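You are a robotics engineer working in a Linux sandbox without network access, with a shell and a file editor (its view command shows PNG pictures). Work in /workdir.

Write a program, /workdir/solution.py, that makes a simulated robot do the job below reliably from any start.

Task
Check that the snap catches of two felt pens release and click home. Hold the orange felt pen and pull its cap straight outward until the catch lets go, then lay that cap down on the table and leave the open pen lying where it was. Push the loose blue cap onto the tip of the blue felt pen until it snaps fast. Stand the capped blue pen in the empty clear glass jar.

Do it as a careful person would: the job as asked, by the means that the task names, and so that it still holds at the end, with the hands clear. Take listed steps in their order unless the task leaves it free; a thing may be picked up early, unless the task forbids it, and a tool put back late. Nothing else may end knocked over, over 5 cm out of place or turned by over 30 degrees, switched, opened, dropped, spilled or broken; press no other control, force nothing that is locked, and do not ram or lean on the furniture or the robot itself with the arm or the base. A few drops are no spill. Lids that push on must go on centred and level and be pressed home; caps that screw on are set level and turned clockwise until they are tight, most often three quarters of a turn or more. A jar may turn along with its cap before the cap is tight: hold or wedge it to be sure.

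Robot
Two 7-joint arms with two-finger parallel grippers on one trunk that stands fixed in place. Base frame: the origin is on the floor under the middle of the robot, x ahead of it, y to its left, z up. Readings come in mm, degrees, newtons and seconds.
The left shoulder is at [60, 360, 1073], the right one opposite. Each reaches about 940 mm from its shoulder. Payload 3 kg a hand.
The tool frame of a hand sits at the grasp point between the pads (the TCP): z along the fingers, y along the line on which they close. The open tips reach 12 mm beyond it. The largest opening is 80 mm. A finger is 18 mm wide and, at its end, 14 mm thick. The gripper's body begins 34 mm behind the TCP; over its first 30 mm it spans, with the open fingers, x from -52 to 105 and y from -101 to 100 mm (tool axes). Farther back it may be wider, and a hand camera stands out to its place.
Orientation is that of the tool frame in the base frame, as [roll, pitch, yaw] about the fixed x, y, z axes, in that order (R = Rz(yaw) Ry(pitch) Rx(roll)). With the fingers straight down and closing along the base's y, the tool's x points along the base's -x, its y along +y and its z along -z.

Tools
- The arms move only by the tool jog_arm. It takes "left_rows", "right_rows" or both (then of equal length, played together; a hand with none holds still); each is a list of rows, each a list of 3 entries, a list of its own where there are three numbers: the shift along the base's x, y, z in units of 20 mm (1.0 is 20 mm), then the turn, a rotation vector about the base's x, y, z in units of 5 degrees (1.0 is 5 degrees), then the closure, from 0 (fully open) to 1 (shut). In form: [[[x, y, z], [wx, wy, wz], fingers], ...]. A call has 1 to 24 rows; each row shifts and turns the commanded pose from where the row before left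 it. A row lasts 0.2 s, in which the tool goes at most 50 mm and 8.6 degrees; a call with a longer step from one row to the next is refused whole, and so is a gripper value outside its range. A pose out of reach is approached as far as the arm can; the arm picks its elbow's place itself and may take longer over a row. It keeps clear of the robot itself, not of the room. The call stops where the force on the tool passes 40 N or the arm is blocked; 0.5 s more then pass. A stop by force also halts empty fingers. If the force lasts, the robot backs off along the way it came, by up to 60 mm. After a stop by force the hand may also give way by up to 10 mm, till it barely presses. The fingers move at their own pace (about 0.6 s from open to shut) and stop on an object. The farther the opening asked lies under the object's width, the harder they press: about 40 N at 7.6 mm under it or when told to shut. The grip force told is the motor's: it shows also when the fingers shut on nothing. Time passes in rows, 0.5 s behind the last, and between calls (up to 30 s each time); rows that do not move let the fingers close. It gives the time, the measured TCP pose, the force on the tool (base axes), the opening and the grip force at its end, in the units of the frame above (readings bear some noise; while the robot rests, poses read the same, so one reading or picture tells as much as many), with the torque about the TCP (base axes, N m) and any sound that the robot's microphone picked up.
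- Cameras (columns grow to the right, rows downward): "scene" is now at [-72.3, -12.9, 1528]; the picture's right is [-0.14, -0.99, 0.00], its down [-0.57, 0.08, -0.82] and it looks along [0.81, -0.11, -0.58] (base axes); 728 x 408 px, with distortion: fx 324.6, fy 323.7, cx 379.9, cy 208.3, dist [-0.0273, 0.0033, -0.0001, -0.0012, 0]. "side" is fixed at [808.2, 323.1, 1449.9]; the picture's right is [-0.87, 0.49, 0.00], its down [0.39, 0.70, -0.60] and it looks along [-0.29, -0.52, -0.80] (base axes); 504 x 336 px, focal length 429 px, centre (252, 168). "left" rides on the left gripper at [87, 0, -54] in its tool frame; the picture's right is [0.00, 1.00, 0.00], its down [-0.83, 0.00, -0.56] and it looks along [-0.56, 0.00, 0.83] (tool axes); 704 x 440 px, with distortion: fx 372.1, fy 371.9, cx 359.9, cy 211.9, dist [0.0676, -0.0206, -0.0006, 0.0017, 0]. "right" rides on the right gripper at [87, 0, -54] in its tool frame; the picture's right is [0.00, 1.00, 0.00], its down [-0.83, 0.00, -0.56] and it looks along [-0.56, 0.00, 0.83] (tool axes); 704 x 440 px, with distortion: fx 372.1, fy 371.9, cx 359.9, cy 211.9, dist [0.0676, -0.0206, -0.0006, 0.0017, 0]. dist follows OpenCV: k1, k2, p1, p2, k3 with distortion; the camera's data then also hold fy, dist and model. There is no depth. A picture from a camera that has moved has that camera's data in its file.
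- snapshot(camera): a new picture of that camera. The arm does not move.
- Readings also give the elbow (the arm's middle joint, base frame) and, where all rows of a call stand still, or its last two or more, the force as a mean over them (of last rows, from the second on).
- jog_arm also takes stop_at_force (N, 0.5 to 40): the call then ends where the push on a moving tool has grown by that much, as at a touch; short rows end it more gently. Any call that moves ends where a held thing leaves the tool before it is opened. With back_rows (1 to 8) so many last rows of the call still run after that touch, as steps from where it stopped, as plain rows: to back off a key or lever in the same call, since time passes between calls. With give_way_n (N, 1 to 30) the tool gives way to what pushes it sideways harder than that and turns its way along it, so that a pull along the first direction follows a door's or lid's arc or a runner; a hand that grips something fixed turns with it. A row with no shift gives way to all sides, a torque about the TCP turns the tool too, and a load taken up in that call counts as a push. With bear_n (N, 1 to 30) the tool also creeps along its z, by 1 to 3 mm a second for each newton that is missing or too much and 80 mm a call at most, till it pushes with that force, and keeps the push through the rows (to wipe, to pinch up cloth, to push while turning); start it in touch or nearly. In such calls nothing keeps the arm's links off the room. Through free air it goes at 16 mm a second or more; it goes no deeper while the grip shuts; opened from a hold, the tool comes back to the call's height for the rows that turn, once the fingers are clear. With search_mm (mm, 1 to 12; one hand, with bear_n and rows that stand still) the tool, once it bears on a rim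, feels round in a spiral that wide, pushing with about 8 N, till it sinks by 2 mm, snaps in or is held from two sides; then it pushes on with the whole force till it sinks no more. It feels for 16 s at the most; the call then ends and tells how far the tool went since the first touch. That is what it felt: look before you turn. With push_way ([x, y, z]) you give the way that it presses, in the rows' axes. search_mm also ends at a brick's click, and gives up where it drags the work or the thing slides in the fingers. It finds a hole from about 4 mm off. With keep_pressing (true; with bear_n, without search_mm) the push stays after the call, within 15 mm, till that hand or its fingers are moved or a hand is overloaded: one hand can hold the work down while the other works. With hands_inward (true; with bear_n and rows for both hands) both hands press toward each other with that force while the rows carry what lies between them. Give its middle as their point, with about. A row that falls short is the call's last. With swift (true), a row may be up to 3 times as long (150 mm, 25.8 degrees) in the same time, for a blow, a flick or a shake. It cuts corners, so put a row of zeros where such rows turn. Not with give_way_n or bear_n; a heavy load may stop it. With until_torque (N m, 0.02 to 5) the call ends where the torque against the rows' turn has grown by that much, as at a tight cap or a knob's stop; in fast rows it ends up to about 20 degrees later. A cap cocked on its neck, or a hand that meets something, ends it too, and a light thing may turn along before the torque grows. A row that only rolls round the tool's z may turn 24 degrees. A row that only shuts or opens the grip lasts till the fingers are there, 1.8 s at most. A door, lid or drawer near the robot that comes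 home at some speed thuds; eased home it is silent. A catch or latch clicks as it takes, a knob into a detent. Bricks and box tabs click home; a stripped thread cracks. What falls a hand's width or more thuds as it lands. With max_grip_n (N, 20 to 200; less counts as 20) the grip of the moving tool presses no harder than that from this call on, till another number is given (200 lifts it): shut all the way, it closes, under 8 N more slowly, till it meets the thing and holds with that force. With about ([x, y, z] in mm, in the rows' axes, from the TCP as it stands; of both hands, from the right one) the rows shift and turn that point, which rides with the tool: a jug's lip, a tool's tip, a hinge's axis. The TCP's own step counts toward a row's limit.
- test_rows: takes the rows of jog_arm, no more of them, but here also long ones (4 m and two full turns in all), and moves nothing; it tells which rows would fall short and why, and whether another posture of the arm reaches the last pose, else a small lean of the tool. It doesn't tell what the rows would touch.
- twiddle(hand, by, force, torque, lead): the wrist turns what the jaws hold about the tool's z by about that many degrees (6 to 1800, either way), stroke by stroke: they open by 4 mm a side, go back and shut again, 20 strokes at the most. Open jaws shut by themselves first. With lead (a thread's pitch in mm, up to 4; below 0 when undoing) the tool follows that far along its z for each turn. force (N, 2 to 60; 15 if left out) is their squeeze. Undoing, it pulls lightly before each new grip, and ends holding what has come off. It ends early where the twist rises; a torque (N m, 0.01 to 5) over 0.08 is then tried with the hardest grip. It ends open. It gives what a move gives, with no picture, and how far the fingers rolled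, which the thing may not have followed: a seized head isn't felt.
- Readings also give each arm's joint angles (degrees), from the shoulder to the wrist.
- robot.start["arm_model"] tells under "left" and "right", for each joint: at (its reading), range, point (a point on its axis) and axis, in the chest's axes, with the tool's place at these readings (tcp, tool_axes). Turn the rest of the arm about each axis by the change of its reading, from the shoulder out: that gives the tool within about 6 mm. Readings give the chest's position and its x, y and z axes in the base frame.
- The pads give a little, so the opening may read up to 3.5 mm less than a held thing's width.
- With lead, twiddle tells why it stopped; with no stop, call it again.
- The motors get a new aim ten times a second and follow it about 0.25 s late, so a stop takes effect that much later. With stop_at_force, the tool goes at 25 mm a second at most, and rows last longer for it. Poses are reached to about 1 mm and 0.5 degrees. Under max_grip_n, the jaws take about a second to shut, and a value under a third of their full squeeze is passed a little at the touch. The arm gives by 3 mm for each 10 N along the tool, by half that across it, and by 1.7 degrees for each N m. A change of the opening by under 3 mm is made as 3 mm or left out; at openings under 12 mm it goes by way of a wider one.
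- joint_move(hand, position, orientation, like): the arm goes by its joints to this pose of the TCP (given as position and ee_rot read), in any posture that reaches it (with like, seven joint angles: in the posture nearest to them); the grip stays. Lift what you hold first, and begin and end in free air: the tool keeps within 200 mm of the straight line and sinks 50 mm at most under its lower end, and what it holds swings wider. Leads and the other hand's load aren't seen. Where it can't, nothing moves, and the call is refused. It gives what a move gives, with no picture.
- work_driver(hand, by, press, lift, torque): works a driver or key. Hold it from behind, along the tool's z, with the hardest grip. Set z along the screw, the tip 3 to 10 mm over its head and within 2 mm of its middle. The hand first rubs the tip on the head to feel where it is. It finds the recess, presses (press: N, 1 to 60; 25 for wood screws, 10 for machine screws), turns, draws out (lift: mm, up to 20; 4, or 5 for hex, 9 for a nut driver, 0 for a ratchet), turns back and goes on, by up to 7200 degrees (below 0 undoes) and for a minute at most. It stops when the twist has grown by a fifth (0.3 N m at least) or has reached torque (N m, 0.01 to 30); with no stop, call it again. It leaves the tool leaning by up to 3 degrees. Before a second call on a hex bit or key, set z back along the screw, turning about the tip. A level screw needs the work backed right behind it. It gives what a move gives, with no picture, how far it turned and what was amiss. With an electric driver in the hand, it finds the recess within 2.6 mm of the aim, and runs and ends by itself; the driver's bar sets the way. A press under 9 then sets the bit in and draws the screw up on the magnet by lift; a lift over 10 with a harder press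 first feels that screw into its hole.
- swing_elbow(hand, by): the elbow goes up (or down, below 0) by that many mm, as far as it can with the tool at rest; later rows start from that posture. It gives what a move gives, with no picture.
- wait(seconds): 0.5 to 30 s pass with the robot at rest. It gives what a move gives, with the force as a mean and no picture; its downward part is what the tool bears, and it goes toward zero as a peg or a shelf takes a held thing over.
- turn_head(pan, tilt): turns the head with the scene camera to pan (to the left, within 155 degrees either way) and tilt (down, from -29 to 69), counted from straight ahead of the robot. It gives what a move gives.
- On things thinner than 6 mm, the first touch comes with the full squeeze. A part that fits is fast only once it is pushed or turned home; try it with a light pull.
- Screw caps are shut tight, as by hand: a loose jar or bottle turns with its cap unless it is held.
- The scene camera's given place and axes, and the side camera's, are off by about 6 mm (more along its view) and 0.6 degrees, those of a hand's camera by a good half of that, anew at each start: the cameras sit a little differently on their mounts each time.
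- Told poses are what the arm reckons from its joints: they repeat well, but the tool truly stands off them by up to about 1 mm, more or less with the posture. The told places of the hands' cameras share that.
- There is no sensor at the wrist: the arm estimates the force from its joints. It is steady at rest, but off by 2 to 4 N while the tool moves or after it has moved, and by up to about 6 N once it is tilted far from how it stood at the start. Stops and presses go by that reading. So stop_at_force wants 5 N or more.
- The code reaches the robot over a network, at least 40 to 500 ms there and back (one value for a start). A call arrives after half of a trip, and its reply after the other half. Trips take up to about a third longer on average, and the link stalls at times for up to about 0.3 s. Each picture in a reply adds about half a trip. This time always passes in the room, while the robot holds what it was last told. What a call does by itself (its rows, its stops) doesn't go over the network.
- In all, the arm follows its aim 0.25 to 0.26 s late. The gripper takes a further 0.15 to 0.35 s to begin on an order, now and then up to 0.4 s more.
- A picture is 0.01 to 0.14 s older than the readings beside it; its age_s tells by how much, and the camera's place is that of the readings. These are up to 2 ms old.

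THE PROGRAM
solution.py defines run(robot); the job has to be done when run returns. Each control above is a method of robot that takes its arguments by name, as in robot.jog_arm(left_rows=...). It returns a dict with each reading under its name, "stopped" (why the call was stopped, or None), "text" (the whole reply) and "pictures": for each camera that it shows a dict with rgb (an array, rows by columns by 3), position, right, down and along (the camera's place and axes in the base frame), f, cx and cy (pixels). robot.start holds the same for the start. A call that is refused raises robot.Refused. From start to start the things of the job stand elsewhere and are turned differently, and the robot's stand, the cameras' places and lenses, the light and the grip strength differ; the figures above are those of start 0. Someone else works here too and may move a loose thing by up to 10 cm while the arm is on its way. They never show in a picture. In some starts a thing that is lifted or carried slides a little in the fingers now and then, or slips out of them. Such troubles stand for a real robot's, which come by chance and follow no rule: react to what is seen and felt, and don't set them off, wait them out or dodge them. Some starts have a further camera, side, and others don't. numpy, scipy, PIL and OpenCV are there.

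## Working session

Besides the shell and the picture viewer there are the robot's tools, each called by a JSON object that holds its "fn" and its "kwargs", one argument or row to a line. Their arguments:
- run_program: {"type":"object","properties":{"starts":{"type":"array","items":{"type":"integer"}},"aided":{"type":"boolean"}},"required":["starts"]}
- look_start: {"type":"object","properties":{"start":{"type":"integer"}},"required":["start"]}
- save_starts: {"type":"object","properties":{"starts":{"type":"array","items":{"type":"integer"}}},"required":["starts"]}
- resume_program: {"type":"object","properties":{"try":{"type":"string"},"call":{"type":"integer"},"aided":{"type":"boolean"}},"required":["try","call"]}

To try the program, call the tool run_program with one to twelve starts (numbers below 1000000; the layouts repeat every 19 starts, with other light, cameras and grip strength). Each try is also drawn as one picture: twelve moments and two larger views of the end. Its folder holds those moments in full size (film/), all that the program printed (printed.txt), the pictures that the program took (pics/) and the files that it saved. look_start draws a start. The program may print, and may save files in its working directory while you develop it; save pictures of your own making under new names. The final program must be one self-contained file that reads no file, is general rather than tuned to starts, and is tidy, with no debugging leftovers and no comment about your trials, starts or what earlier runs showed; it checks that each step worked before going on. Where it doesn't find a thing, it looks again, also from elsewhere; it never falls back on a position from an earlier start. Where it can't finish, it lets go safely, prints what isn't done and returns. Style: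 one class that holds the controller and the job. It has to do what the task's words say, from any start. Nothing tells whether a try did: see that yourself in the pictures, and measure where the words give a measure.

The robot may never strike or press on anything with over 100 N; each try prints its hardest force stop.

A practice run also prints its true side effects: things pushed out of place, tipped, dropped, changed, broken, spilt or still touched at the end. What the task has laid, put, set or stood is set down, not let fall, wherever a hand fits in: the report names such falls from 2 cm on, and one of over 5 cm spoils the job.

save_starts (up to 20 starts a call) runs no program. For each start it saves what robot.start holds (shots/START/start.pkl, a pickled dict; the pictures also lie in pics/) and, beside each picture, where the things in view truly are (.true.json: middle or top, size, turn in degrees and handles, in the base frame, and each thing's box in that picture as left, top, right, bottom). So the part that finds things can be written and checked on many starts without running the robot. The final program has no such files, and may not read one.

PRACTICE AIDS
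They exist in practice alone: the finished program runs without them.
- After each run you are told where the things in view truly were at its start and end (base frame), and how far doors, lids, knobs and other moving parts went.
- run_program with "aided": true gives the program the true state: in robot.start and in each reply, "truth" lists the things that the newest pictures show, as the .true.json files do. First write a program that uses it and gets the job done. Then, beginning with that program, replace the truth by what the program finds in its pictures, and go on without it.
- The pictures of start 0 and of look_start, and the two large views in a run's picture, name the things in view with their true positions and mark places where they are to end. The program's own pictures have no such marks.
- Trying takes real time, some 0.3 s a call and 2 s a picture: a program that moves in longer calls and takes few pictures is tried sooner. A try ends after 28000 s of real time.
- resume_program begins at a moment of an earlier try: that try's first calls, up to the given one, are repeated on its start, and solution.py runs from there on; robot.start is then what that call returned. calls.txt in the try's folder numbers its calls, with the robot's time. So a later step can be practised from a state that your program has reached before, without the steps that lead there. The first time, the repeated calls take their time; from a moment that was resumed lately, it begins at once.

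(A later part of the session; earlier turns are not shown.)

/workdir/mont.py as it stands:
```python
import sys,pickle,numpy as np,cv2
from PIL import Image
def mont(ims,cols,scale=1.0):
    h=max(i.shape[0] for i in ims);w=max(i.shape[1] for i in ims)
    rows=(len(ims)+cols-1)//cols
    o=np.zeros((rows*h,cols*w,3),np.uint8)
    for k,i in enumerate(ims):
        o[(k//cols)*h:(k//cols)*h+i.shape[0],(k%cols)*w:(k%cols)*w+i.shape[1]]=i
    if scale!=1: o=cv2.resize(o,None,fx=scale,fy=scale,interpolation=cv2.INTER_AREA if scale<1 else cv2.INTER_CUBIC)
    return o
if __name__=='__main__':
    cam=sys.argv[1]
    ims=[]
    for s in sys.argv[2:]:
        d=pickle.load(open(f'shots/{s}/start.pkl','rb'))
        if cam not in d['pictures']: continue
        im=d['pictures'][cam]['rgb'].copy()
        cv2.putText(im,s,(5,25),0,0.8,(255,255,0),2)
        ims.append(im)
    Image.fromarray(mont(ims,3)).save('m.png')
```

```bash
cd /workdir && cat src/e_hands.py
```

```text
    # ------------------------------------------------------------------ keeping track of things

    def find_table(self):
        """Sweeps the hands over their reach till a pen shows; its size tells the table's height."""
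        height = max(self.pose[hand][2, 3] for hand in HANDS) + 40
        for stop in (None, (430, 170, 25), (620, 170, 10), (430, 430, 25), (620, 430, 10)):
            views = []
            for hand in HANDS:
                if stop:
                    self.go_near(hand, np.array([stop[0], SIDE[hand] * stop[1], height]), stop[2])
                self.calibrate(hand, self.look(hand))
                views.append(self.look(hand))
            for pen in (self.things["orange pen"], self.things["blue pen"]):
                score, pose = self.detect(views, pen, np.arange(*TABLE_HEIGHTS, 22.0), 30)
                if score > 0.75:
                    self.table = pose[2, 3] - 7
                    self.middle = carry(pose, -32 * UP)[0] - 7 * UP
                    self.middle[1] -= np.clip(self.middle[1], -150, 150)
                    return
        raise RuntimeError("no felt pen is in sight")

    def survey(self, things):
        """Finds things on the table with the empty hands' cameras, from as many places as it takes."""
        hands = [hand for hand in HANDS if not self.load[hand]]
        if not hands:
            return
        if len(hands) == 1:
            self.make_way(OTHER[hands[0]], pose_of(position=self.middle))
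        for thing in things:
            thing.found = thing.found and thing.shape == "jar"  # the jar stays in the arms' way
        self.views, laid = [], [thing for thing in self.resting() if thing.found and thing.placed]
        for number, (ahead, out, up, tip) in enumerate(VANTAGES):
            if out < 0 and len(hands) > 1:
                continue
            for hand in sorted(hands, key=lambda each: SIDE[each] * self.pose[each][1, 3]):
                offset = np.array([ahead, SIDE[hand] * out, up]) + self.random.uniform(-15, 15, 3)
                self.go_near(hand, self.middle + offset, tip)
                self.views.append(self.look(hand))
            things = [thing for thing in things if not self.search(thing, wary=number < 4)]
            if not things:
                break
        for thing in laid:  # they may have been bumped since
            if thing.colour == "orange":
                self.search(thing, wary=False)

    def search(self, thing, wary):
        """Looks for a thing in the newest pictures. If wary, a cap has to show from two sides."""
        views = self.views[-4:]
        if thing.name == "blue pen" and thing.shape == "capped" and self.things["jar"].found:
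            thing.placed = thing.found = self.stands_in_jar(views, thing)
            if thing.placed:
                return True
        score, pose = self.detect(views, thing, [self.table], 4)
        if score < 0.62:
            return False
        if thing.shape == "cap":
            sights = np.array([unit(view.eye - pose[:3, 3]) for view in views
                               if self.likeness(view, thing, pose)[1] > 0.3])
            if wary and (sights @ sights.T).min() > 0.97:
                return False
            if thing.pose is not None and abs(pose[2, 2]) < 0.5 and pose[:3, 2] @ thing.pose[:3, 2] < 0:
                pose = reversed_cap(pose)
        thing.pose, thing.found = self.settle(views, thing, pose, 4)[0], True
        return True

    def is_there(self, view, thing):
        """Whether a picture shows a thing about where it is thought to rest; updates its pose."""
        slack = 1.5 if thing.shape in ("cap", "jar") else 5.0
        needed = 0.55 if thing.shape == "cap" else 0.35
        nearby = shifted(thing.pose, combinations(outward(18, 3), outward(18, 3), [0]).T)
        for pose in nearby[[0, np.argmax(np.prod(self.likeness(view, thing, nearby), axis=0))]]:
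            pose, _ = self.settle([view], thing, pose, slack, reach=9)
            pose, _ = self.settle([view], thing, pose, slack / 2)
            thing.found = self.rating([view], thing, pose, 0.16) > needed
            if thing.found:
                thing.pose = pose
                break
        return thing.found

    def confirm(self, hand, thing):
        """Looks closely at a thing on the table; a pen also tells the table's height."""
        if not self.is_there(self.look(hand), thing):
            raise RuntimeError(f"the {thing.name} is not where it was")
        if thing.shape != "cap":
            self.table = self.middle[2] = thing.pose[2, 3] - (7.7 if thing.shape == "capped" else 7.0)
            for other in self.resting():
                if other.found and other is not thing and other.pose[2, 3] < self.table + 30:
                    other.pose[2, 3] = self.table + 7.5 * (abs(other.pose[2, 2]) < 0.5)

    def track(self, view, thing, poses, penalties, spread, pivot):
        """The fit that starts from the first of some poses, unless a likely other is clearly better."""
        scores = np.prod(self.likeness(view, thing, poses), axis=0)
        likeliest = np.argsort(penalties - scores / max(scores.max(), 1e-6))[:4]
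        best, bar = (poses[0], 0.0), 0.3
        for index, reach in itertools.product((0, *likeliest), (5.0, 1.5)):
            pose, _ = self.refine([view], thing, poses[index], spread, reach, pivot)
            pose, support = self.refine([view], thing, pose, np.divide(spread, 2), 1.0, pivot)
            if support - penalties[index] > bar:
                best, bar = (pose, support), support - penalties[index] + 0.04
        return best

    def inspect_load(self, hand, view=None):
        """Measures how a thing sits in the fingers, where it may have slid or swung."""
        thing = self.load[hand]
        x, z, swung = combinations(outward(18, 3), outward(9, 3) + [12, 15, 18, 21], outward(30, 6))
        slips = pose_of(turn((0, 1, 0), swung), np.column_stack([x, 0 * x, z]))
        view = view or self.look(hand)
        pose, support = self.track(view, thing, self.pose[hand] @ slips @ np.linalg.inv(thing.hold),
                                   np.hypot(x, z) / 150 + np.abs(swung) / 100, (4, 0.6, 4, 0.6, 4),
                                   thing.hold[2, 3])
        thing.hold = np.linalg.inv(pose) @ self.pose[hand]
        return support

    def sight(self, hand, view):
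        """Where this hand's camera sees the other hand's load; the arms' own reckonings differ."""
        thing = self.load[OTHER[hand]]
        *shift, swung = combinations(*[outward(12, 3)] * 3, outward(8, 4))
        slips = pose_of(turn((0, 1, 0), swung), np.transpose(shift))
        poses = self.pose[OTHER[hand]] @ slips @ np.linalg.inv(thing.hold)
        pose, support = self.track(view, thing, poses, np.linalg.norm([*shift, swung], axis=0) / 100,
                                   (4, 4, 4, 1.5, 1.5), 0.0)
        if support < 0.4:
            raise RuntimeError(f"the {hand} hand's camera can't make out the {thing.name}")
        return pose

    # ------------------------------------------------------------------ taking and leaving things

    @staticmethod
    def holds(*kinds):
        """Tool poses in a thing's frame, closing along its y, and costs that favour earlier kinds."""
        holds, costs = [], []
        for rank, kind in enumerate(kinds):
            places, best_place, leans, best_lean = HOLDS[kind]
            place, lean, flip = combinations(places, leans, (180, 0))
            sine, cosine = np.abs(np.sin(np.radians(lean))), np.cos(np.radians(lean))
            if kind == "end":
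                depth, ease = np.full(len(lean), 2.0), 45
            else:  # the fingertips stop short of the table that the thing lies on
                depth, ease = 12 - (5.2 - 8.5 * sine) / cosine, 14
            holds.append(along(place) @ pose_of(turn((0, 1, 0), lean + 90) @ turn(UP, flip))
                         @ along(-depth))
            poor_view = {"barrel": flip == 0, "side": 0, "side, mouth in view": 20 * (flip != 0),
                         "end": (flip != 0) * (np.maximum(80 - lean, 0) / 8) ** 2}[kind]
            costs.append(((place - best_place) / 20) ** 2 + ((lean - best_lean) / ease) ** 2
                         + poor_view + 8 * rank)
        return np.concatenate(holds), np.concatenate(costs)

    def errand_costs(self, hand, holds, goals):
        """What it costs to bring a thing, held in each way, to the best of some poses."""
        if goals is None:
            return np.zeros(len(holds))
        tools = goals[0] @ holds[:, None]
        costs = self.strain(hand, tools) + goals[1]
        chosen = np.arange(len(holds))[:, None], np.argsort(costs, axis=1)[:, :3000 // len(holds)]
        costs = costs[chosen] + self.tightness(self.room(hand, tools[chosen]))
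        return np.minimum(costs.min(axis=1), HOPELESS)

    def capping_costs(self, holds):
        """How tight it is for the other hand to push a cap on a pen that is held in each way."""
        ends, costs = self.holds("end")
        tools = pose_of(turn(UP, np.arange(0, 360, 30))) @ ends[np.argmin(costs)]
        gaps = box_gap(np.linalg.inv(holds)[..., None, :, :] @ tools, self.boxes(16), self.boxes(16))
        return np.minimum(self.tightness(gaps.max(axis=-1) - 5), HOPELESS)

    def choices(self, hand, thing, kinds, rolls, goals, limit=HOPELESS):
        """Holds of some kinds at each roll about the thing's axis: holds, tool poses and costs."""
        holds, costs = self.holds(*kinds)
        costs += np.minimum(self.errand_costs(hand, holds, goals), limit)
        if thing.name == "blue pen" and kinds[0] == "barrel":
            costs += self.capping_costs(holds)
        tools = pose_of(turn(UP, rolls))[:, None] @ holds
        return np.tile(holds, (len(rolls), 1, 1)), tools.reshape(-1, 4, 4), np.tile(costs, len(rolls))

    def grasps(self, hand, thing, goals=None):
        """The choices for taking a thing off the table."""
        if not thing.found:
            raise RuntimeError(f"the {thing.name} was not found")
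        kinds = {"cap": ["side"], "capped": ["barrel", "side"], "open": ["barrel"]}[thing.shape]
        rolls = [0]
        if abs(thing.pose[2, 2]) > 0.5:
            kinds, rolls = ["end"], np.arange(0, 360, 15)
        elif thing.name == "blue cap":
            kinds = ["side, mouth in view"]
        holds, tools, costs = self.choices(hand, thing, kinds, rolls, goals)
        paths = (thing.pose @ tools)[:, None] @ along([-100.0, -45.0, -20.0, 0.0])
        costs += 15 * self.dead_ends[f"to the {thing.name}"].count(hand)
        return holds, tools, costs + self.path_costs(hand, paths, partial(self.room, None))

    def grasp_cost(self, hand, thing, goals=None):
        if self.holder(thing):
            return 0.0 if self.load[hand] is thing else np.inf
        return np.inf if self.load[hand] else self.grasps(hand, thing, goals)[2].min()

    def pick(self, hand, thing, goals=None):
        self.set_fingers(hand, READY_OPENING)
        for heights in ([-100.0, -45.0, 0.0], [-45.0, 0.0]):
            holds, tools, costs = self.grasps(hand, thing, goals)
            paths = (thing.pose @ tools)[:, None] @ along(heights)
            detour = np.abs(paths[:, 0, :3, :3] - self.pose[hand][:3, :3]).max(axis=(1, 2))
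            self.make_way(OTHER[hand], paths[np.argmin(costs), 0])
            best = self.travel(hand, paths, costs + 0.5 * detour, f"to the {thing.name}")
            self.confirm(hand, thing)
        self.seize(hand, thing, thing.pose @ tools[best])
        if thing.name == "orange pen" and self.home is None:
            self.home = thing.pose
        thing.hold, self.load[hand] = holds[best], thing
        self.dead_ends[f"to the {thing.name}"].clear()
        self.shift(hand, 45 * UP, pace=15)
        self.inspect_load(hand)
        if np.linalg.norm(leg(holds[best], thing.hold)[:3]) > 9:
            self.lower(hand, thing.pose)
            raise RuntimeError(f"the {thing.name} slid in the {hand} hand")

    def seize(self, hand, thing, pose):
        """Closes in on a thing with care and shuts the fingers on it."""
        self.move(hand, pose @ along(-33.0))
        if self.move(hand, pose, pace=4, stop_at_force=TOUCH + 2):
            if np.linalg.norm(self.pose[hand][:3, 3] - pose[:3, 3]) > 5:
                self.dead_ends[f"to the {thing.name}"].append(hand)
                raise RuntimeError(f"the {hand} hand met something short of the {thing.name}")
            self.shift(hand, -1.2 * pose[:3, 2])
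        for opening in (22.0, 0.0):  # in two stages, so that the pads meet the thing softly
            self.set_fingers(hand, opening)
        if not 9 < self.opening(hand) < 20:
            raise RuntimeError(f"the {hand} hand missed the {thing.name}")

    def let_go(self, hand, distance=60.0):
        self.load[hand] = None
        self.set_fingers(hand, READY_OPENING)
        self.move(hand, self.pose[hand] @ along(-distance), pace=15)

    def approach(self, hand, goals, heights):
        """Carries a load to above the best of some poses; returns that pose."""
        thing, (poses, costs) = self.load[hand], goals
        tools = poses @ thing.hold
        paths = shifted(tools[:, None], np.outer(heights, UP))
        costs = costs + self.path_costs(hand, paths)
        self.make_way(OTHER[hand], tools[np.argmin(costs)])
        return poses[self.travel(hand, paths, costs, f"to set the {thing.name} down")]

    def lower(self, hand, pose):
        """Lowers a load till it is felt to stand at a pose, and lets it go."""
        thing = self.load[hand]
        goal = pose @ thing.hold
        touched = (self.move(hand, shifted(goal, 7 * UP), pace=4, stop_at_force=TOUCH)
                   or self.move(hand, shifted(goal, -16 * UP), pace=1.2, stop_at_force=TOUCH))
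        if not touched or self.pose[hand][2, 3] > goal[2, 3] + 7:
            self.shift(hand, 30 * UP, pace=10)
            raise RuntimeError(f"the {thing.name} did not come to rest at the right height")
        thing.pose, thing.found = pose, True
        self.let_go(hand)

    def put_down(self, hand, goals):
        thing = self.load[hand]
        pose = self.approach(hand, goals, (45.0, 20.0, 0.0))
        self.inspect_load(hand)
        self.move(hand, shifted(pose @ thing.hold, 30 * UP))
        self.lower(hand, pose)
        self.confirm(hand, thing)

    def clutter(self, patches):
        """The share of each patch of points that the last survey does not show as bare table."""
        shares = np.ones(len(patches))
        for view in self.views:
            rows, columns, seen = self.locate(view, patches)
            shade = view.tones[TONES["white"], rows, columns]
            hue = view.tones[TONES["orange"], rows, columns] / view.level[rows, columns]
            odd = ((np.abs(shade - np.median(shade, axis=1, keepdims=True)) > 30)
                   | (np.abs(hue - np.median(hue)) > 0.11))
            shares = np.minimum(shares, (odd | ~seen).mean(axis=1))
        return shares

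    def free_spots(self, thing, anchor):
        """Poses in which a thing would rest on bare table near a point, with their costs."""
        x, y, heading = combinations(outward(60, 20), outward(160, 20), range(0, 360, 30))
        points = np.column_stack([anchor[0] + x, anchor[1] + y, np.full(len(x), self.table)])
        first, last = SHAPES[thing.shape][0][0], SHAPES[thing.shape][-1][1]
        flat = lying(points + 7.5 * UP, heading) @ along(-(first + last) / 2)
        patch = combinations([7.5], (-20, 0, 20), np.linspace(first - 20, last + 20, 7)).T
        patches = carry(flat, patch)
        costs = np.hypot(x / 40, y / 80) + 20 * self.clutter(patches)
        pen = self.things["orange pen"]
        if self.home is not None and thing is not pen:  # the orange pen's place stays free
            offsets = patches[..., None, :2] - self.spheres(pen, self.home)[::2, :2]
            costs[np.linalg.norm(offsets, axis=-1).min(axis=(1, 2)) < 22] = np.inf
        if thing.shape != "cap":
            return flat, costs
        upright = pose_of(turn(UP, heading), points)
        return np.concatenate([flat, upright]), np.concatenate([costs, costs + 8])

    def access(self, thing, shift=0.0):
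        """The cost of either hand's easiest grasp on a thing, if it lay shifted by so much."""
        actual, thing.pose, thing.found = thing.pose, shifted(thing.pose, shift), True
        cost = min(self.grasps(hand, thing)[2].min() for hand in HANDS)
        thing.pose = actual
        return cost

    def shoves(self, spheres):
        """Shifts along the table that take some spheres past the other things, with their costs."""
        heading, length = combinations(range(0, 360, 15), (35, 65, 95, 130))
        shifts, others = turn(UP, heading)[..., 0] * length[:, None], self.obstacles()
        tracks = spheres[::2, :3] + shifts[:, None, None] * np.linspace(0, 1, 12)[:, None, None]
        gaps = np.linalg.norm(tracks[..., None, :2] - others[:, :2], axis=-1) - spheres[::2, 3:]
        gaps = (gaps - others[:, 3]).min(axis=(2, 3), initial=4)
        ends = (tracks[:, -1] - self.middle) * (1, 1, 0)
        patches = self.middle + ends[:, :, None] + combinations(outward(20, 20), outward(20, 20), [0]).T
        x, y, _ = ends.mean(axis=1).T
        costs = (gaps[:, 0] - gaps.min(axis=1)) ** 2 / 2 + length / 30
        costs += np.maximum(x / 50, -x / 25) ** 2 + (y / 150) ** 2
        costs += 20 * self.clutter(patches.reshape(len(ends), -1, 3))
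        best = np.argsort(costs)[:40]
        return shifts[best], costs[best] + self.random.uniform(0, 4, len(best))

    def push_paths(self, spheres, shift):
        """Paths of a shut hand that comes down behind some spheres and pushes them, with costs."""
        aside, yaw, lean = combinations(outward(6, 6), range(0, 360, 90), outward(25, 25))
        way, centre = unit(shift), spheres[:, :3].mean(axis=0)
        behind = centre + way * (np.min((spheres[:, :3] - centre) @ way) - 30)
        starts = behind + np.outer(aside, np.cross(UP, way))
        starts[:, 2] = self.table + 16 + np.abs(lean) / 10
        heading = np.degrees(np.arctan2(way[1], way[0]))
        tools = pose_of(turn(UP, heading + yaw) @ turn((0, 1, 0), lean) @ FINGERS_DOWN, starts)
        steps = np.vstack([60 * UP, np.linspace(0 * way, shift + 10 * way, 6)])
        return shifted(tools[:, None], steps), np.abs(aside) / 3 + np.abs(lean) / 12

    def plan_push(self, thing):
        """The hand, paths and costs of the push that best frees a thing; None if there is none."""
        spheres, thing.found, plans = self.spheres(thing, thing.pose), False, []
        for shift, cost in zip(*self.shoves(spheres)):
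            paths, costs = self.push_paths(spheres, shift)
            for hand in HANDS:
                gauge = partial(self.room, hand, opening=0.0)
                totals = costs + cost + self.path_costs(hand, paths, gauge)
                if not self.load[hand] and totals.min() < 2 * HOPELESS:
                    plans.append((shift, hand, paths, totals))
        thing.found = True
        merits = [totals.min() + min(self.access(thing, shift), 50) for shift, _, _, totals in plans]
        return plans[np.argmin(merits)][1:] if plans else None

    def nudge(self, thing):
        """Pushes a thing that the open fingers can't get round into the open, if there is a way to."""
        self.dead_ends.clear()
        plan, expected = self.plan_push(thing), thing.pose
        if plan is None:
            return False
        hand, paths, costs = plan
        self.make_way(OTHER[hand], paths[np.argmin(costs), 0])
        self.set_fingers(hand, 0.0)
        path = paths[self.travel(hand, paths, costs, f"to push the {thing.name}")]
        self.is_there(self.look(hand), thing)
        path, thing.found = shifted(path, (thing.pose - expected)[:3, 3] * (1, 1, 0)), False
        stroke = (path[-1] - path[1])[:3, 3]
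        self.move(hand, path[0])
        self.move(hand, path[1], pace=4, stop_at_force=TOUCH)
        self.shift(hand, stroke, pace=4, stop_at_force=TOUCH + 2)
        self.shift(hand, 60 * UP - 15 * unit(stroke), pace=10)
        self.set_fingers(hand, READY_OPENING)
        return True

    # ------------------------------------------------------------------ working with both hands

    def meet(self, hand, paths, costs, also=None):
        """Presents a hand's load to the other hand and brings that one to the start of a path.

        paths: for each choice, the other tool's poses in the frame of the load. also: poses in that
        frame that only have to be clear of the first hand. Returns the index of the choice.
        """
        thing, other = self.load[hand], OTHER[hand]
        opening = self.opening(other) if self.load[other] else READY_OPENING
        every = paths if also is None else np.concatenate([paths, also], axis=1)
        costs = costs + self.tightness(self.apart(other, np.linalg.inv(thing.hold) @ every,
                                                  opening).min(axis=1) + 3)
        choices = np.argsort(costs)[:120]
        station = self.middle + (-10, 0, 130)
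        samples = self.random.normal(size=(1500, 6)) * (50, 70, 20, 30, 30, 90)
        for spread in (0.35, 0.15, 0.0):
            tilt = Rotation.from_rotvec(samples[:, 3:] * (1, 1, 0), degrees=True).as_matrix()
            poses = pose_of(tilt @ turn(UP, samples[:, 5]) @ FINGERS_DOWN) @ np.linalg.inv(thing.hold)
            poses[:, :3, 3] = station + samples[:, :3]
            partner = self.strain(other, poses[:, None, None] @ paths[choices][:, [0, -1]]).max(axis=-1)
            partner += costs[choices]
            totals = (partner.min(axis=1) + self.strain(hand, poses @ thing.hold)
                      + np.sum((samples[:, :3] / (70, 110, 35)) ** 2, axis=1))
            keep = np.argsort(totals)[:150]
            poses, totals, best = poses[keep], totals[keep], choices[partner.argmin(axis=1)[keep]]
            gaps = np.minimum(self.room(hand, poses @ thing.hold),
                              self.room(other, poses[:, None] @ paths[best], opening).min(axis=1))
            totals += self.tightness(gaps - 12)
            samples = np.repeat(samples[keep][np.argsort(totals)[:20]], 40, axis=0)
            samples += spread * self.random.normal(size=samples.shape) * (50, 70, 20, 30, 30, 60)
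        self.make_way(other, poses[np.argmin(totals)] @ thing.hold)
        self.travel(hand, (poses @ thing.hold)[:, None], totals, "to meet the other")
        if not self.load[other]:
            self.set_fingers(other, READY_OPENING)
        paths = self.held_pose(hand) @ paths
        return self.travel(other, paths, costs + self.path_costs(other, paths),
                           f"to the other's {thing.name}")

    def join_hands(self, hand, kind, goals=None, pull=0.0):
        """The empty hand takes hold of what the given hand holds; returns its hold on that."""
        thing, other = self.load[hand], OTHER[hand]
        holds, tools, costs = self.choices(other, thing, [kind], np.arange(0, 360, 15), goals,
                                           12.0 if pull else HOPELESS)
        paths = np.concatenate([tools[:, None] @ along([-55.0, -25.0, 0.0]),
                                (along(pull) @ tools)[:, None]], axis=1)
        parting = shifted(tools[:, None], np.outer((0,) if pull else (30, 60), thing.hold[:3, 2]))
        best = self.meet(hand, paths, costs, parting)
        planned = self.held_pose(hand)
        self.inspect_load(hand)
        if np.abs(leg(planned, self.held_pose(hand))).max() > 15:
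            raise RuntimeError(f"the {thing.name} has shifted in the {hand} hand")
        self.move(other, self.sight(other, self.look(other)) @ tools[best] @ along(-35.0), pace=10)
        self.seize(other, thing, self.sight(other, self.look(other)) @ tools[best])
        return holds[best]

    def hand_over(self, thing, kind, goals=None):
        hand = self.holder(thing)
        if self.load[OTHER[hand]]:
            self.unload(OTHER[hand])
        thing.hold = self.join_hands(hand, kind, goals)
        self.load[OTHER[hand]] = thing
        self.let_go(hand)

    def regrip(self, thing, takers, goals=None):
        """Gives a thing a new hold in one of some hands, by way of the table if there is room on it."""
        hand, plans = self.holder(thing), []
        kind = "side, mouth in view" if thing.shape == "cap" else "barrel"
        poses, costs = self.free_spots(thing, self.middle)
        easiest = np.argsort(costs + self.strain(hand, poses @ thing.hold))[:700]
        poses, costs = poses[easiest], costs[easiest]
        for taker in takers:
            holds, _, hold_costs = self.choices(taker, thing, [kind], [0], goals)
            best = np.argsort(hold_costs)[:16]
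            paths = (poses[:, None] @ holds[best])[:, :, None]
            totals = self.path_costs(taker, paths, partial(self.room, None)) + hold_costs[best]
            totals = totals.min(axis=1)
            spots = poses, costs + totals - min(totals.min(), HOPELESS)
            if self.can_place(hand, thing.hold, spots):
                plans.append((totals.min(), taker, spots))
        if not plans:
            return self.hand_over(thing, kind, goals)
        _, taker, spots = min(plans, key=lambda plan: plan[0])
        self.put_down(hand, spots)
        return self.pick(taker, thing, goals)

    def unload(self, hand):
        """Lays what a hand holds on a free part of the table."""
        thing = self.load[hand]
        spots = self.free_spots(thing, self.middle)
        if thing.shape == "capped" and not self.can_place(hand, thing.hold, spots):
            self.hand_over(thing, "barrel", spots)
        self.put_down(self.holder(thing), spots)

    def fetch(self, thing, goals=None, hands=HANDS):
        """Takes a thing up with the hand that suits best, unless it is held; returns that hand."""
        if not self.holder(thing):
            costs = {hand: self.grasp_cost(hand, thing, goals) for hand in hands if not self.load[hand]}
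            if not costs:
                raise RuntimeError(f"no hand is free for the {thing.name}")
            self.pick(min(costs, key=costs.get), thing, goals)
        return self.holder(thing)

    def can_place(self, hand, holds, goals):
        return self.errand_costs(hand, np.reshape(holds, (-1, 4, 4)), goals).min() < HOPELESS
```

```bash
cd /workdir && cat src/f_job.py
```

```text
    # ------------------------------------------------------------------ the job

    def pull_cap_off(self):
        """One hand holds the orange pen's barrel and one its cap; the second draws straight away."""
        pen, cap = self.things["orange pen"], self.things["orange cap"]
        hand = self.fetch(pen)
        first, second, way = (cap, pen, -1.0) if pen.hold[2, 3] > 0 else (pen, cap, 1.0)
        hold = self.join_hands(hand, "side" if second is cap else "barrel",
                               None if second is cap else self.home_poses(), 60 * way)
        axis, self.sounds = way * self.held_pose(hand)[:3, 2], ""
        first.hold, second.hold, pen.shape = pen.hold, hold, "open"
        self.load = {hand: first, OTHER[hand]: second}
        unloaded, slack = self.felt(hand), False
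        try:
            self.shift(OTHER[hand], 40 * axis, pace=2.5)
            slack = (self.felt(hand) - unloaded) @ axis < 10
        finally:
            if not (slack or "pop" in self.sounds):
                self.unite(pen, cap, first)
        if pen.shape == "capped":
            raise RuntimeError("the orange cap did not come off")
        self.shift(OTHER[hand], 20 * axis, pace=10)

    def home_poses(self):
        """The orange pen's own place, then places close by."""
        side, ahead = combinations(outward(16, 8), outward(24, 8))
        poses = self.home @ pose_of(position=np.column_stack([0 * side, side, ahead]))
        poses[:, 2, 3] = self.table + 7
        return poses, (side ** 2 + ahead ** 2) / 60

    def lay_orange_parts(self):
        """Lays the cap down, then the pen. A part that has slipped waits for the one in hand."""
        pen, cap = self.things["orange pen"], self.things["orange cap"]
        ranks = {part.name: 0 if self.holder(part) else 1 if part.found else 2 for part in (cap, pen)}
        for thing in sorted((cap, pen), key=lambda part: ranks[part.name]):
            if not thing.placed:
                goals = (self.home_poses() if thing is pen
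                         else self.free_spots(cap, carry(self.home, -32 * UP)[0]))
                hand = self.fetch(thing, goals)
                if thing is pen and not self.can_place(hand, pen.hold, goals):
                    self.regrip(pen, HANDS, goals)
                self.put_down(self.holder(thing), goals)
                thing.placed = True

    def jar_poses(self):
        """Poses of the capped pen standing in the jar, upright or nearly, with their costs."""
        jar = self.things["jar"]
        if not jar.found:
            raise RuntimeError("the jar was not found")
        roll, tilt = combinations(range(0, 360, 10), (0, -12, 12))
        turned = pose_of(turn(UP, roll) @ turn((0, 1, 0), tilt))
        return (jar.pose @ along(JAR_HEIGHT / 2) @ turned
                @ along(JAR_FLOOR - PEN_END - JAR_HEIGHT / 2)), 20.0 * (tilt != 0)

    def suits_jar(self, hand):
        """Whether a hand holds the blue cap end-on and can stand the pen in the jar like that."""
        hold = self.load[hand].hold
        return end_on(hold) and hold[2, 3] > 0 and self.can_place(hand, hold, self.jar_poses())

    def take_blue_cap(self, goals, hands=HANDS):
        """Takes the blue cap up; if from the side, then with the camera toward its mouth."""
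        cap = self.things["blue cap"]
        hand = self.fetch(cap, goals, hands)
        if end_on(cap.hold):
            return
        view = self.look(hand)
        self.inspect_load(hand, view)
        ends = [self.held_pose(hand), reversed_cap(self.held_pose(hand))]
        near, far = sorted(ends, key=lambda end: np.linalg.norm(end[:3, 3] - view.eye))
        hollow = self.is_hollow(view, near)
        cap.hold = np.linalg.inv(near if hollow else far) @ self.pose[hand]
        if not hollow:
            self.regrip(cap, [hand], goals)

    def take_blue_parts(self):
        """Gets the pen into one hand and the cap into the other; returns the hand with the pen."""
        pen, cap = self.things["blue pen"], self.things["blue cap"]
        goals = self.jar_poses() if self.things["jar"].found else None
        if not self.holder(pen):
            for_pen = {hand: self.grasp_cost(hand, pen) for hand in HANDS}
            for_cap = {hand: self.grasp_cost(OTHER[hand], cap, goals) for hand in HANDS}
            plans = {(taker, hand): for_pen[taker] + for_cap[hand] + 10 * (taker != hand)
                     for taker in HANDS for hand in HANDS}
            taker, hand = min(plans, key=plans.get)
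            if taker == hand and plans[taker, hand] < HOPELESS:
                self.take_blue_cap(goals, [OTHER[hand]])
            if self.fetch(pen, hands=[taker]) != hand:
                self.regrip(pen, [hand])
        if not self.holder(cap) and (self.capping_costs(pen.hold) >= HOPELESS
                                     or self.grasp_cost(OTHER[self.holder(pen)], cap) >= HOPELESS):
            self.regrip(pen, [OTHER[self.holder(pen)]])
        self.take_blue_cap(goals)
        return self.holder(pen)

    def push_cap_on(self):
        pen, cap = self.things["blue pen"], self.things["blue cap"]
        hand = self.take_blue_parts()
        other = OTHER[hand]
        tools = pose_of(turn(UP, np.arange(0, 360, 10))) @ cap.hold
        lead = 30 if end_on(cap.hold) else 14  # held sideways, the camera sees less far ahead
        paths = along([TIP_END + lead, TIP_END, 15.0, -3.0]) @ tools[:, None]
        parting = shifted(tools[:, None], np.outer((30, 60), pen.hold[:3, 2]))
        self.meet(hand, paths, np.zeros(len(tools)), parting)
        self.inspect_load(hand)
        for gap in (TIP_END + 10, TIP_END + 2):
            view = self.look(other)
            self.inspect_load(other, view)
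            target, mouth = self.sight(other, view), self.held_pose(other)
            aligned = pose_of(swing(mouth[:3, 2], target[:3, 2]) @ mouth[:3, :3], target[:3, 3])
            self.move(other, aligned @ along(gap) @ cap.hold, pace=8)
        keeper = cap if self.things["jar"].found and self.suits_jar(other) else pen
        try:
            self.press_home(other, aligned)
        finally:
            if "snap" in self.sounds:
                self.unite(pen, cap, keeper)
        if pen.shape == "open":
            self.shift(other, (TIP_END + 30) * aligned[:3, 2], pace=4)
            raise RuntimeError("the blue cap did not snap on")
        self.let_go(OTHER[self.holder(pen)])

    def press_home(self, hand, seat):
        """Pushes the cap on in short steps, giving way to the sides, till it snaps; then eases off."""
        axis, unloaded, self.sounds = seat[:3, 2], self.felt(hand), ""
        self.move(hand, seat @ along(5.0) @ self.load[hand].hold, pace=2.5, stop_at_force=TOUCH + 2)
        while "snap" not in self.sounds:
            force, gap = self.felt(hand) - unloaded, (self.held_pose(hand) - seat)[:3, 3] @ axis
            if not -22 < gap < TIP_END - 8 or force @ axis > (PRESS_LIMIT if gap < 4 else 18):
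                break
            self.shift(hand, 0.12 * across(force, axis) - (4.0 if force @ axis < 15 else 2.5) * axis,
                       pace=1.5)
        for _ in range(4):
            push = (self.felt(hand) - unloaded) @ axis
            if push > 3:
                self.shift(hand, 0.6 * push * axis, pace=3)

    def stand_in_jar(self):
        pen, jar = self.things["blue pen"], self.things["jar"]
        for _ in range(4):
            hand = self.fetch(pen)
            if self.suits_jar(hand):
                break
            if pen.hold[2, 3] > 0:
                self.hand_over(pen, "barrel")
            elif self.can_place(OTHER[hand], self.holds("end")[0], self.jar_poses()):
                self.hand_over(pen, "end", self.jar_poses())
            else:
                self.regrip(pen, [OTHER[hand]])
        hand = self.holder(pen)
        self.inspect_load(hand)
        heights = (JAR_HEIGHT + 25, JAR_HEIGHT / 2, 0.0)
        stand = np.linalg.inv(jar.pose) @ self.approach(hand, self.jar_poses(), heights)
        for height in (JAR_HEIGHT + 10, JAR_HEIGHT - 25, 20.0, 10.0):
            view = self.look(hand)
            self.inspect_load(hand, view)
            if (self.likeness(view, jar, jar.pose)[1] > 0.35 and not self.is_there(view, jar)
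                    or self.move(hand, jar.pose @ along(height) @ stand @ pen.hold, pace=5,
                                 stop_at_force=TOUCH)):
                self.shift(hand, (JAR_HEIGHT + 15 - height) * UP, pace=10)
                raise RuntimeError("the jar is not where it was")
        self.lower(hand, jar.pose @ stand)
        pen.placed = True

    def check_result(self):
        """Lifts the hands clear and looks whether the pens and the orange cap are where they belong."""
        pen, cap = self.things["orange pen"], self.things["orange cap"]
        self.survey([pen, cap, self.things["blue pen"]])
        error = leg(self.home @ along(-32.0), pen.pose @ along(-32.0))
        pen.placed = pen.found and np.linalg.norm(error[:2]) < 34 and abs(error[5]) < 15
        cap.placed = cap.found
        if self.undone():
            raise RuntimeError("not everything is where it belongs")

    def undone(self):
        orange, blue = self.things["orange pen"], self.things["blue pen"]
        steps = {"pulling the orange cap off": orange.shape == "open",
                 "laying the orange cap down": self.things["orange cap"].placed,
                 "laying the orange pen back": orange.placed,
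                 "snapping the blue cap on": blue.shape == "capped",
                 "standing the blue pen in the jar": blue.placed}
        return [step for step, done in steps.items() if not done]

    def take_stock(self, colour):
        """Finds what is still to be handled, and frees things of a colour that no hand can take."""
        for tries_left in (3, 2, 1, 0):
            wanted = [thing for thing in self.resting() if not thing.placed]
            self.survey(wanted)
            hemmed_in = (thing for thing in wanted if thing.colour == colour and thing.found
                         and self.access(thing) >= HOPELESS)
            if not (tries_left and any(self.nudge(thing) for thing in hemmed_in)):
                return

    def work(self):
        """Does what is left of the job, in its order."""
        if self.middle is None:
            self.find_table()
        pen, cap = self.things["orange pen"], self.things["orange cap"]
        if not (pen.placed and cap.placed):
            self.take_stock("orange")
            if pen.shape == "capped":
                self.pull_cap_off()
            self.lay_orange_parts()
        self.take_stock("blue")
        if self.things["blue pen"].shape == "open":
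            self.push_cap_on()
        if not self.things["blue pen"].placed:
            self.stand_in_jar()
        self.check_result()

    def recover(self, afresh):
        """Opens and withdraws the empty hands; to start afresh, the others lay their loads down."""
        for hand in HANDS:
            if not self.load[hand] and self.opening(hand) < READY_OPENING + 5:
                self.let_go(hand, 45.0)
        if self.stuck and self.middle is not None:
            with contextlib.suppress(RuntimeError):
                self.disentangle(self.stuck)
        self.stuck = None
        for hand in HANDS:
            if afresh and self.load[hand]:
                self.unload(hand)

    def give_up(self):
        """Leaves what the hands still hold on the table, by feel if need be, and lifts them."""
        with contextlib.suppress(RuntimeError):
            self.recover(afresh=True)
        for hand in HANDS:
            with contextlib.suppress(RuntimeError):
                if self.load[hand]:
                    drop = self.pose[hand][2, 3] - self.table
                    self.shift(hand, -drop * UP, pace=5, stop_at_force=TOUCH)
                    self.let_go(hand)
                self.shift(hand, max(self.table + 150 - self.pose[hand][2, 3], 0) * UP)

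    def run(self):
        setbacks = []
        while len(setbacks) < SETBACKS:
            try:
                if setbacks:
                    self.recover(afresh=setbacks.count(setbacks[-1]) % 3 == 0)
                self.work()
                print("The job is done.")
                return
            except RuntimeError as setback:
                print(f"Setback: {setback}.")
                setbacks.append(self.undone())
        self.give_up()
        print(f"Not done: {'; '.join(self.undone()) or 'the last check'}.")


def run(robot):
    PenJob(robot).run()
```

```bash
cd /workdir && cat src/d_move.py
```

```text
    # ------------------------------------------------------------------ judging poses

    def wrist(self, hand, poses):
        """The wrist's distance from the shoulder, its bend, and its roll from the range's middle."""
        x, z = poses[..., :3, 0], poses[..., :3, 2]
        arm = poses[..., :3, 3] - WRIST_BACK * z - self.shoulder[hand]
        arm = arm - WRIST_OFFSET * unit(across(arm, z))
        forearm = unit(unit(arm) - 0.25 * UP)
        zero = -across(forearm, z)
        roll = np.arctan2(np.sum(np.cross(zero, x) * z, axis=-1), np.sum(zero * x, axis=-1))
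        return (np.linalg.norm(arm, axis=-1),
                np.degrees(np.arccos(np.clip(np.sum(forearm * z, axis=-1), -1, 1))),
                (225 - SIDE[hand] * np.degrees(roll)) % 360 - 180)

    def strain(self, hand, poses):
        """How awkward each pose is for the arm; infinite where it is out of reach."""
        distance, bend, roll = self.wrist(hand, poses)
        lean = np.degrees(np.arccos(np.clip(-poses[..., 2, 2], -1, 1)))
        wrist = carry(poses, -WRIST_BACK * UP)[..., 0, :]
        ahead, crossing = wrist[..., 0] - self.shoulder[hand][0], -SIDE[hand] * wrist[..., 1]
        excess = ((distance - 640) / 45, (distance - 685) / 8, (330 - distance) / 50,
                  (np.abs(roll) - 90) / 35, (40 - bend) / 15, lean / 45, (lean - 55) / 12,
                  (crossing + 40) / 100, (220 - ahead) / 45)
        cost = sum(np.maximum(each, 0) ** 2 for each in excess)
        return np.where((distance < WRIST_REACH) & (np.abs(roll) < 155) & (ahead > 120), cost, np.inf)

    def apart(self, hand, relative, opening):
        """The gap between the hands and their loads, for this hand's poses in the other's frame."""
        other = OTHER[hand]
        own, theirs = self.boxes(opening), self.boxes(self.opening(other))
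        parts = slice(-4 if self.load[hand] and self.load[other] else None)  # loads may be joined
        return np.minimum.reduce([box_gap(relative, own, theirs),
                                  sphere_gap(relative, own[parts], self.cargo(other)),
                                  sphere_gap(np.linalg.inv(relative), theirs[parts], self.cargo(hand))])

    def room(self, hand, poses, opening=READY_OPENING, extra=NOTHING):
        """The gap that a hand and its load leave to the table's things and the hand to the table."""
        boxes, cargo = self.boxes(opening), self.cargo(hand)
        obstacles = np.vstack([extra, self.obstacles()])
        tilt = poses[..., None, 2, :3]
        lowest = np.minimum(tilt * boxes[:, 0], tilt * boxes[:, 1]).sum(axis=-1)
        lowest[..., -4:] += 12  # the fingers are meant to come down to the table
        gaps = np.minimum(lowest.min(axis=-1) + poses[..., 2, 3] - self.table,
                          sphere_gap(poses, boxes, obstacles))
        for sphere in cargo[::2]:
            distances = np.linalg.norm(carry(poses, sphere[:3]) - obstacles[:, :3], axis=-1)
            distances -= obstacles[:, 3] + sphere[3]
            gaps = np.minimum(gaps, distances.min(axis=-1, initial=np.inf))
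        return gaps

    def clearance(self, hand, poses, opening=READY_OPENING):
        """The gap to the table's things and to the other hand where it now is."""
        other, cargo = self.pose[OTHER[hand]], self.cargo(OTHER[hand])
        cargo[:, :3] = carry(other, cargo[:, :3])
        return np.minimum(self.room(hand, poses, opening, cargo),
                          self.apart(hand, np.linalg.inv(other) @ poses, opening))

    @staticmethod
    def tightness(gaps):
        """The cost of passing something so closely."""
        costs = (np.maximum(22 - gaps, 0) / 8) ** 2 + np.maximum(7 - gaps, 0) ** 2
        return np.where(gaps > 2, costs, np.inf)

    def path_costs(self, hand, paths, gauge=None):
        """The cost of short paths of poses by the arm's strain and by the gaps that a gauge finds."""
        gauge = gauge or partial(self.room, hand)
        costs = self.strain(hand, paths).max(axis=-1)
        usable = np.isfinite(costs)
        costs[usable] += self.tightness(gauge(paths[usable]).min(axis=-1))
        return costs

    # ------------------------------------------------------------------ moving

    def row(self, hand, step):
        return [(step[:3] / 20).tolist(), (step[3:] / 5).tolist(), self.closure[hand]]

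    def command(self, control, **arguments):
        try:
            return control(**arguments)
        except self.robot.Refused as refusal:
            raise RuntimeError(f"a call was refused: {refusal}") from refusal

    def drive(self, hand, legs, pace=40.0, **options):
        """Moves a hand along legs, pace mm to a row. Returns whether an expected touch ended it."""
        rows = []
        for before, step in zip(legs[:1] + legs, legs):
            if rows and unit(before) @ unit(step) < 0.8:
                rows.append(self.row(hand, np.zeros(6)))
            count = int(max(np.linalg.norm(step[:3]) / pace, np.linalg.norm(step[3:]) / 8)) + 1
            rows += [self.row(hand, step / count)] * count
        for first in range(0, len(rows), 24):
            self.note(self.command(self.robot.jog_arm, **{f"{hand}_rows": rows[first:first + 24]},
                                   **options))
            self.check_loads()
            if self.reading["stopped"]:
                if "stop_at_force" not in options:
                    raise RuntimeError(f"the {hand} arm stopped: {self.reading['stopped']}")
                return True
        return False

    def check_loads(self):
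        for hand, thing in self.load.items():
            if thing and not 9 < self.opening(hand) < 20:
                thing.pose, thing.found, self.load[hand] = self.held_pose(hand), False, None
                raise RuntimeError(f"the {thing.name} slipped out of the {hand} hand")

    def move(self, hand, pose, **options):
        return self.drive(hand, [leg(self.pose[hand], pose)], **options)

    def shift(self, hand, shift, **options):
        return self.drive(hand, [np.concatenate([shift, np.zeros(3)])], **options)

    def set_fingers(self, hand, opening):
        closure = 1 - opening / 80
        if closure != self.closure[hand]:
            self.closure[hand] = closure
            self.drive(hand, [np.zeros(6)])

    def reachable(self, hand, legs):
        reply = self.command(self.robot.test_rows, **{f"{hand}_rows": [self.row(hand, step)
                                                                       for step in legs]})
        return "every row is in reach" in reply["text"]

    def is_clear(self, hand, legs, berth):
        """Whether a way keeps off everything and leaves the wrist within its range of roll.

        berth: by how much the gap has to widen for each mm from the way's ends.
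        """
        poses = follow(self.pose[hand], legs)
        if np.abs(np.diff(self.wrist(hand, poses)[2])).max() > 150:
            return False
        gaps = self.clearance(hand, poses, self.opening(hand))
        if self.load[hand]:
            heights = carry(poses, self.cargo(hand)[:, :3])[..., 2].min(axis=-1) - self.table
            gaps = np.minimum(gaps, heights - 10)
        ends = [gaps[end] - 2 + berth * np.linalg.norm(poses[:, :3, 3] - poses[end, :3, 3], axis=1)
                for end in (0, -1)]
        return np.all(gaps >= np.minimum(np.minimum(*ends), 20))

    def ways(self, hand, goal):
        """Lists of legs to a pose: the straight one, then ever wider ones, turning either way round."""
        start = self.pose[hand]
        for back, rise, out in DETOURS:
            ends = [start @ along(-back), goal @ along(-back)]
            top = max(end[2, 3] for end in ends) + (rise or 0)
            high = [shifted(end, (0, SIDE[hand] * out, 0 if rise is None else top - end[2, 3]))
                    for end in ends]
            for long_way in (False, True):
                stops = [start, ends[0], *blend(*high, long_way), ends[1], goal]
                legs = [leg(*pair) for pair in zip(stops, stops[1:])]
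                yield [step for step in legs if np.abs(step).max() > 0.1] or legs[:1]

    def route(self, hand, path, berth):
        """Legs to a path's first pose, from where the arm can follow the rest of it; else None."""
        rest = [leg(*pair) for pair in zip(path, path[1:])]
        clear = (legs for legs in self.ways(hand, path[0]) if self.is_clear(hand, legs, berth))
        for legs in itertools.islice(clear, 3):
            if self.reachable(hand, legs + rest):
                return legs
        return None

    def travel(self, hand, paths, costs, purpose):
        """Takes a hand to the start of the cheapest path that it can follow; returns its index."""
        for berth, pace in ((WIDE, 25 if self.load[hand] else 40), (NARROW, 8)):
            untried = np.where(costs < costs.min() + 20, costs, np.inf)
            for _ in range(10):
                best = int(np.argmin(untried))
                if not np.isfinite(untried[best]):
                    break
                legs = self.route(hand, paths[best], berth)
                if legs is not None:
                    self.drive(hand, legs, pace)
                    return best
                alike = np.abs(paths[:, 0, :3, :3] - paths[best, 0, :3, :3]).max(axis=(1, 2)) < 0.3
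                untried += 3 * alike
                untried[best] = np.inf
        self.stuck = hand
        self.dead_ends[purpose].append(hand)
        raise RuntimeError(f"the {hand} hand found no way {purpose}")

    def go_near(self, hand, position, tip=0.0):
        """Takes a hand, fingers down or tipped back, to a free place at or near a position."""
        back, out, up, yaw = combinations((0, 60, 120, 200, -60, -120), (0, 70), (0, 60, 130),
                                          (0, -30, 30))
        poses = pose_of(turn(UP, yaw) @ turn((0, 1, 0), tip) @ FINGERS_DOWN,
                        position + np.column_stack([-back, SIDE[hand] * out, up]))
        costs = self.path_costs(hand, poses[:, None], partial(self.clearance, hand))
        costs += (np.abs(back) + out + up + np.abs(yaw)) / 25
        self.travel(hand, poses[:, None], costs, "to a free place")
        self.raise_elbow(hand)

    def raise_elbow(self, hand):
        """Brings an elbow that has wandered sideways back up."""
        arm = unit(carry(self.pose[hand], -WRIST_BACK * UP)[0] - self.shoulder[hand])
        elbow = across(self.reading[f"{hand}_elbow"] - self.shoulder[hand], arm)
        if unit(elbow) @ unit(across(UP, arm)) < 0.8:
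            self.note(self.command(self.robot.swing_elbow, hand=hand, by=250))
            self.check_loads()

    def make_way(self, hand, tool):
        """Moves a hand aside unless it is well clear of a pose at which the other one is to work."""
        side, middle = SIDE[hand], self.middle
        edge = (side * (carry(tool, np.outer((0, -WRIST_BACK), UP)) - middle)[:, 1]).max()
        out = min(edge + 290, 400 if self.load[hand] else 520)
        if side * (self.pose[hand][1, 3] - middle[1]) < out - 40 or self.pose[hand][2, 2] > -0.7:
            self.go_near(hand, middle + (0, side * out, 70 if self.load[hand] else 180))

    def disentangle(self, hand):
        """Takes both hands toward where they began; then one arm takes up its first posture."""
        start = self.robot.start
        perches = {each: np.maximum(start[f"{each}_position"], (0, -np.inf, self.table + 280))
                   for each in HANDS}
        for axis, each in itertools.product((2, 1, 2, 0, 1), (OTHER[hand], hand)):
            step = np.eye(6)[axis] * (perches[each] - self.pose[each][:3, 3])[axis]
            for legs in ([step], [step / 2], [step / 4]):
                if (abs(legs[0][axis]) > 10 and self.is_clear(each, legs, NARROW)
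                        and self.reachable(each, legs)):
                    self.drive(each, legs, pace=15)
                    break
        if self.pose[hand][2, 3] > self.table + 200:
            self.note(self.command(self.robot.joint_move, hand=hand, position=perches[hand].tolist(),
                                   orientation=start[f"{hand}_ee_rot"],
                                   like=start[f"{hand}_joint angles"]))
            self.check_loads()
```

```bash
cd /workdir && ls runs/023_start10/pics | sed -n 1,400p | tr '\n' ' ' | cut -c1-2500; grep -n '#19[3-9]' runs/023_start10/log.txt | cut -c1-400; cat t4.py | head -40
```

```text
000_left.json 000_left.png 000_right.json 000_right.png 000_scene.json 000_scene.png 000_side.json 000_side.png 001_left.json 001_left.png 002_left.json 002_left.png 003_right.json 003_right.png 004_right.json 004_right.png 008_right.json 008_right.png 011_left.json 011_left.png 016_left.json 016_left.png 019_left.json 019_left.png 026_left.json 026_left.png 037_left.json 037_left.png 038_right.json 038_right.png 040_right.json 040_right.png 055_left.json 055_left.png 062_left.json 062_left.png 070_right.json 070_right.png 078_right.json 078_right.png 087_left.json 087_left.png 090_left.json 090_left.png 097_left.json 097_left.png 102_left.json 102_left.png 109_left.json 109_left.png 113_left.json 113_left.png 116_right.json 116_right.png 122_left.json 122_left.png 128_left.json 128_left.png 131_right.json 131_right.png 137_left.json 137_left.png 140_left.json 140_left.png 147_left.json 147_left.png 153_right.json 153_right.png 156_right.json 156_right.png 163_right.json 163_right.png 175_right.json 175_right.png 178_right.json 178_right.png 181_right.json 181_right.png 188_right.json 188_right.png 193_right.json 193_right.png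 194_left.json 194_left.png 197_left.json 197_left.png 210_left.json 210_left.png 217_left.json 217_left.png 219_left.json 219_left.png 221_left.json 221_left.png 223_left.json 223_left.png 232_left.json 232_left.png 235_right.json 235_right.png 238_right.json 238_right.png 242_left.json 242_left.png 245_right.json 245_right.png 248_left.json 248_left.png 251_right.json 251_right.png 254_left.json 254_left.png 258_right.json 258_right.png 261_left.json 261_left.png 266_right.json 266_right.png 269_left.json 269_left.png 272_right.json 272_right.png 276_left.json 276_left.png 279_right.json 279_right.png 282_left.json 282_left.png 285_right.json 285_right.png 288_left.json 288_left.png 291_right.json 291_right.png 295_left.json 295_left.png 300_right.json 300_right.png 303_left.json 303_left.png 306_right.json 306_right.png 309_left.json 309_left.png 313_right.json 313_right.png 316_left.json 316_left.png 319_right.json 319_right.png 322_left.json 322_left.png 325_right.json 325_right.png 328_left.json 328_left.png 334_right.json 334_right.png 337_left.json 337_left.png 340_left.json 340_left.png 343_left.json 343_left.png 350_left.json 350_left.png 357_left.json 357_left.png 358_right.json 358_right.png 360_right.json 360_right.png 368_right.json 368_right.png 374_right.json 374_right.png 376_right.json 376_right.png 378_right.json 37
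154:[ 270.8 #193 cpu   34] >> lower left
155:[ 271.6 #195 cpu   34]    stopped stopped in row 13 (left hand): the force on the tool changed by as much as was asked; the commanded pose now lies on the row's line, as far along as the tool got heard None
156:[ 275.0 #195 cpu   34]    let go left [682.7 113.9 850.8] [-0.6, -2.1, 0.2] [682.2 112.7 820.2]
157:[ 277.7 #197 cpu   34] >> check_result
158:[ 277.7 #197 cpu   34] >> survey
159:[ 281.5 #199 cpu   34]    travel left to a free place cost 0.0 (min 0.0) [558. 182. 978.] z [-0.    0.01 -1.  ] x [-1. -0.  0.] d 455 bend 90 q7 20 q [-15   4  35 129  -4  48  22]
from lk import *
from mont import mont
import sys
# usage: t4.py cols scale run:n ...
ims=[]
for a in sys.argv[3:]:
    r,n=a.split(':'); r=glob.glob(f'runs/{r}')[0]
    j,v,d=load(r,int(n)); im=v.rgb.copy()
    for t in j.things.values():
        h=j.holder(t)
        if h: draw(j,v,t,j.held_pose(h),im,(255,255,0))
        elif t.pose is not None and t in j.resting(): draw(j,v,t,t.pose,im)
    cv2.putText(im,a+' '+d['hand'],(5,20),0,0.6,(255,255,0),2); ims.append(im)
Image.fromarray(mont(ims,int(sys.argv[1]),float(sys.argv[2]))).save('m.png')
```

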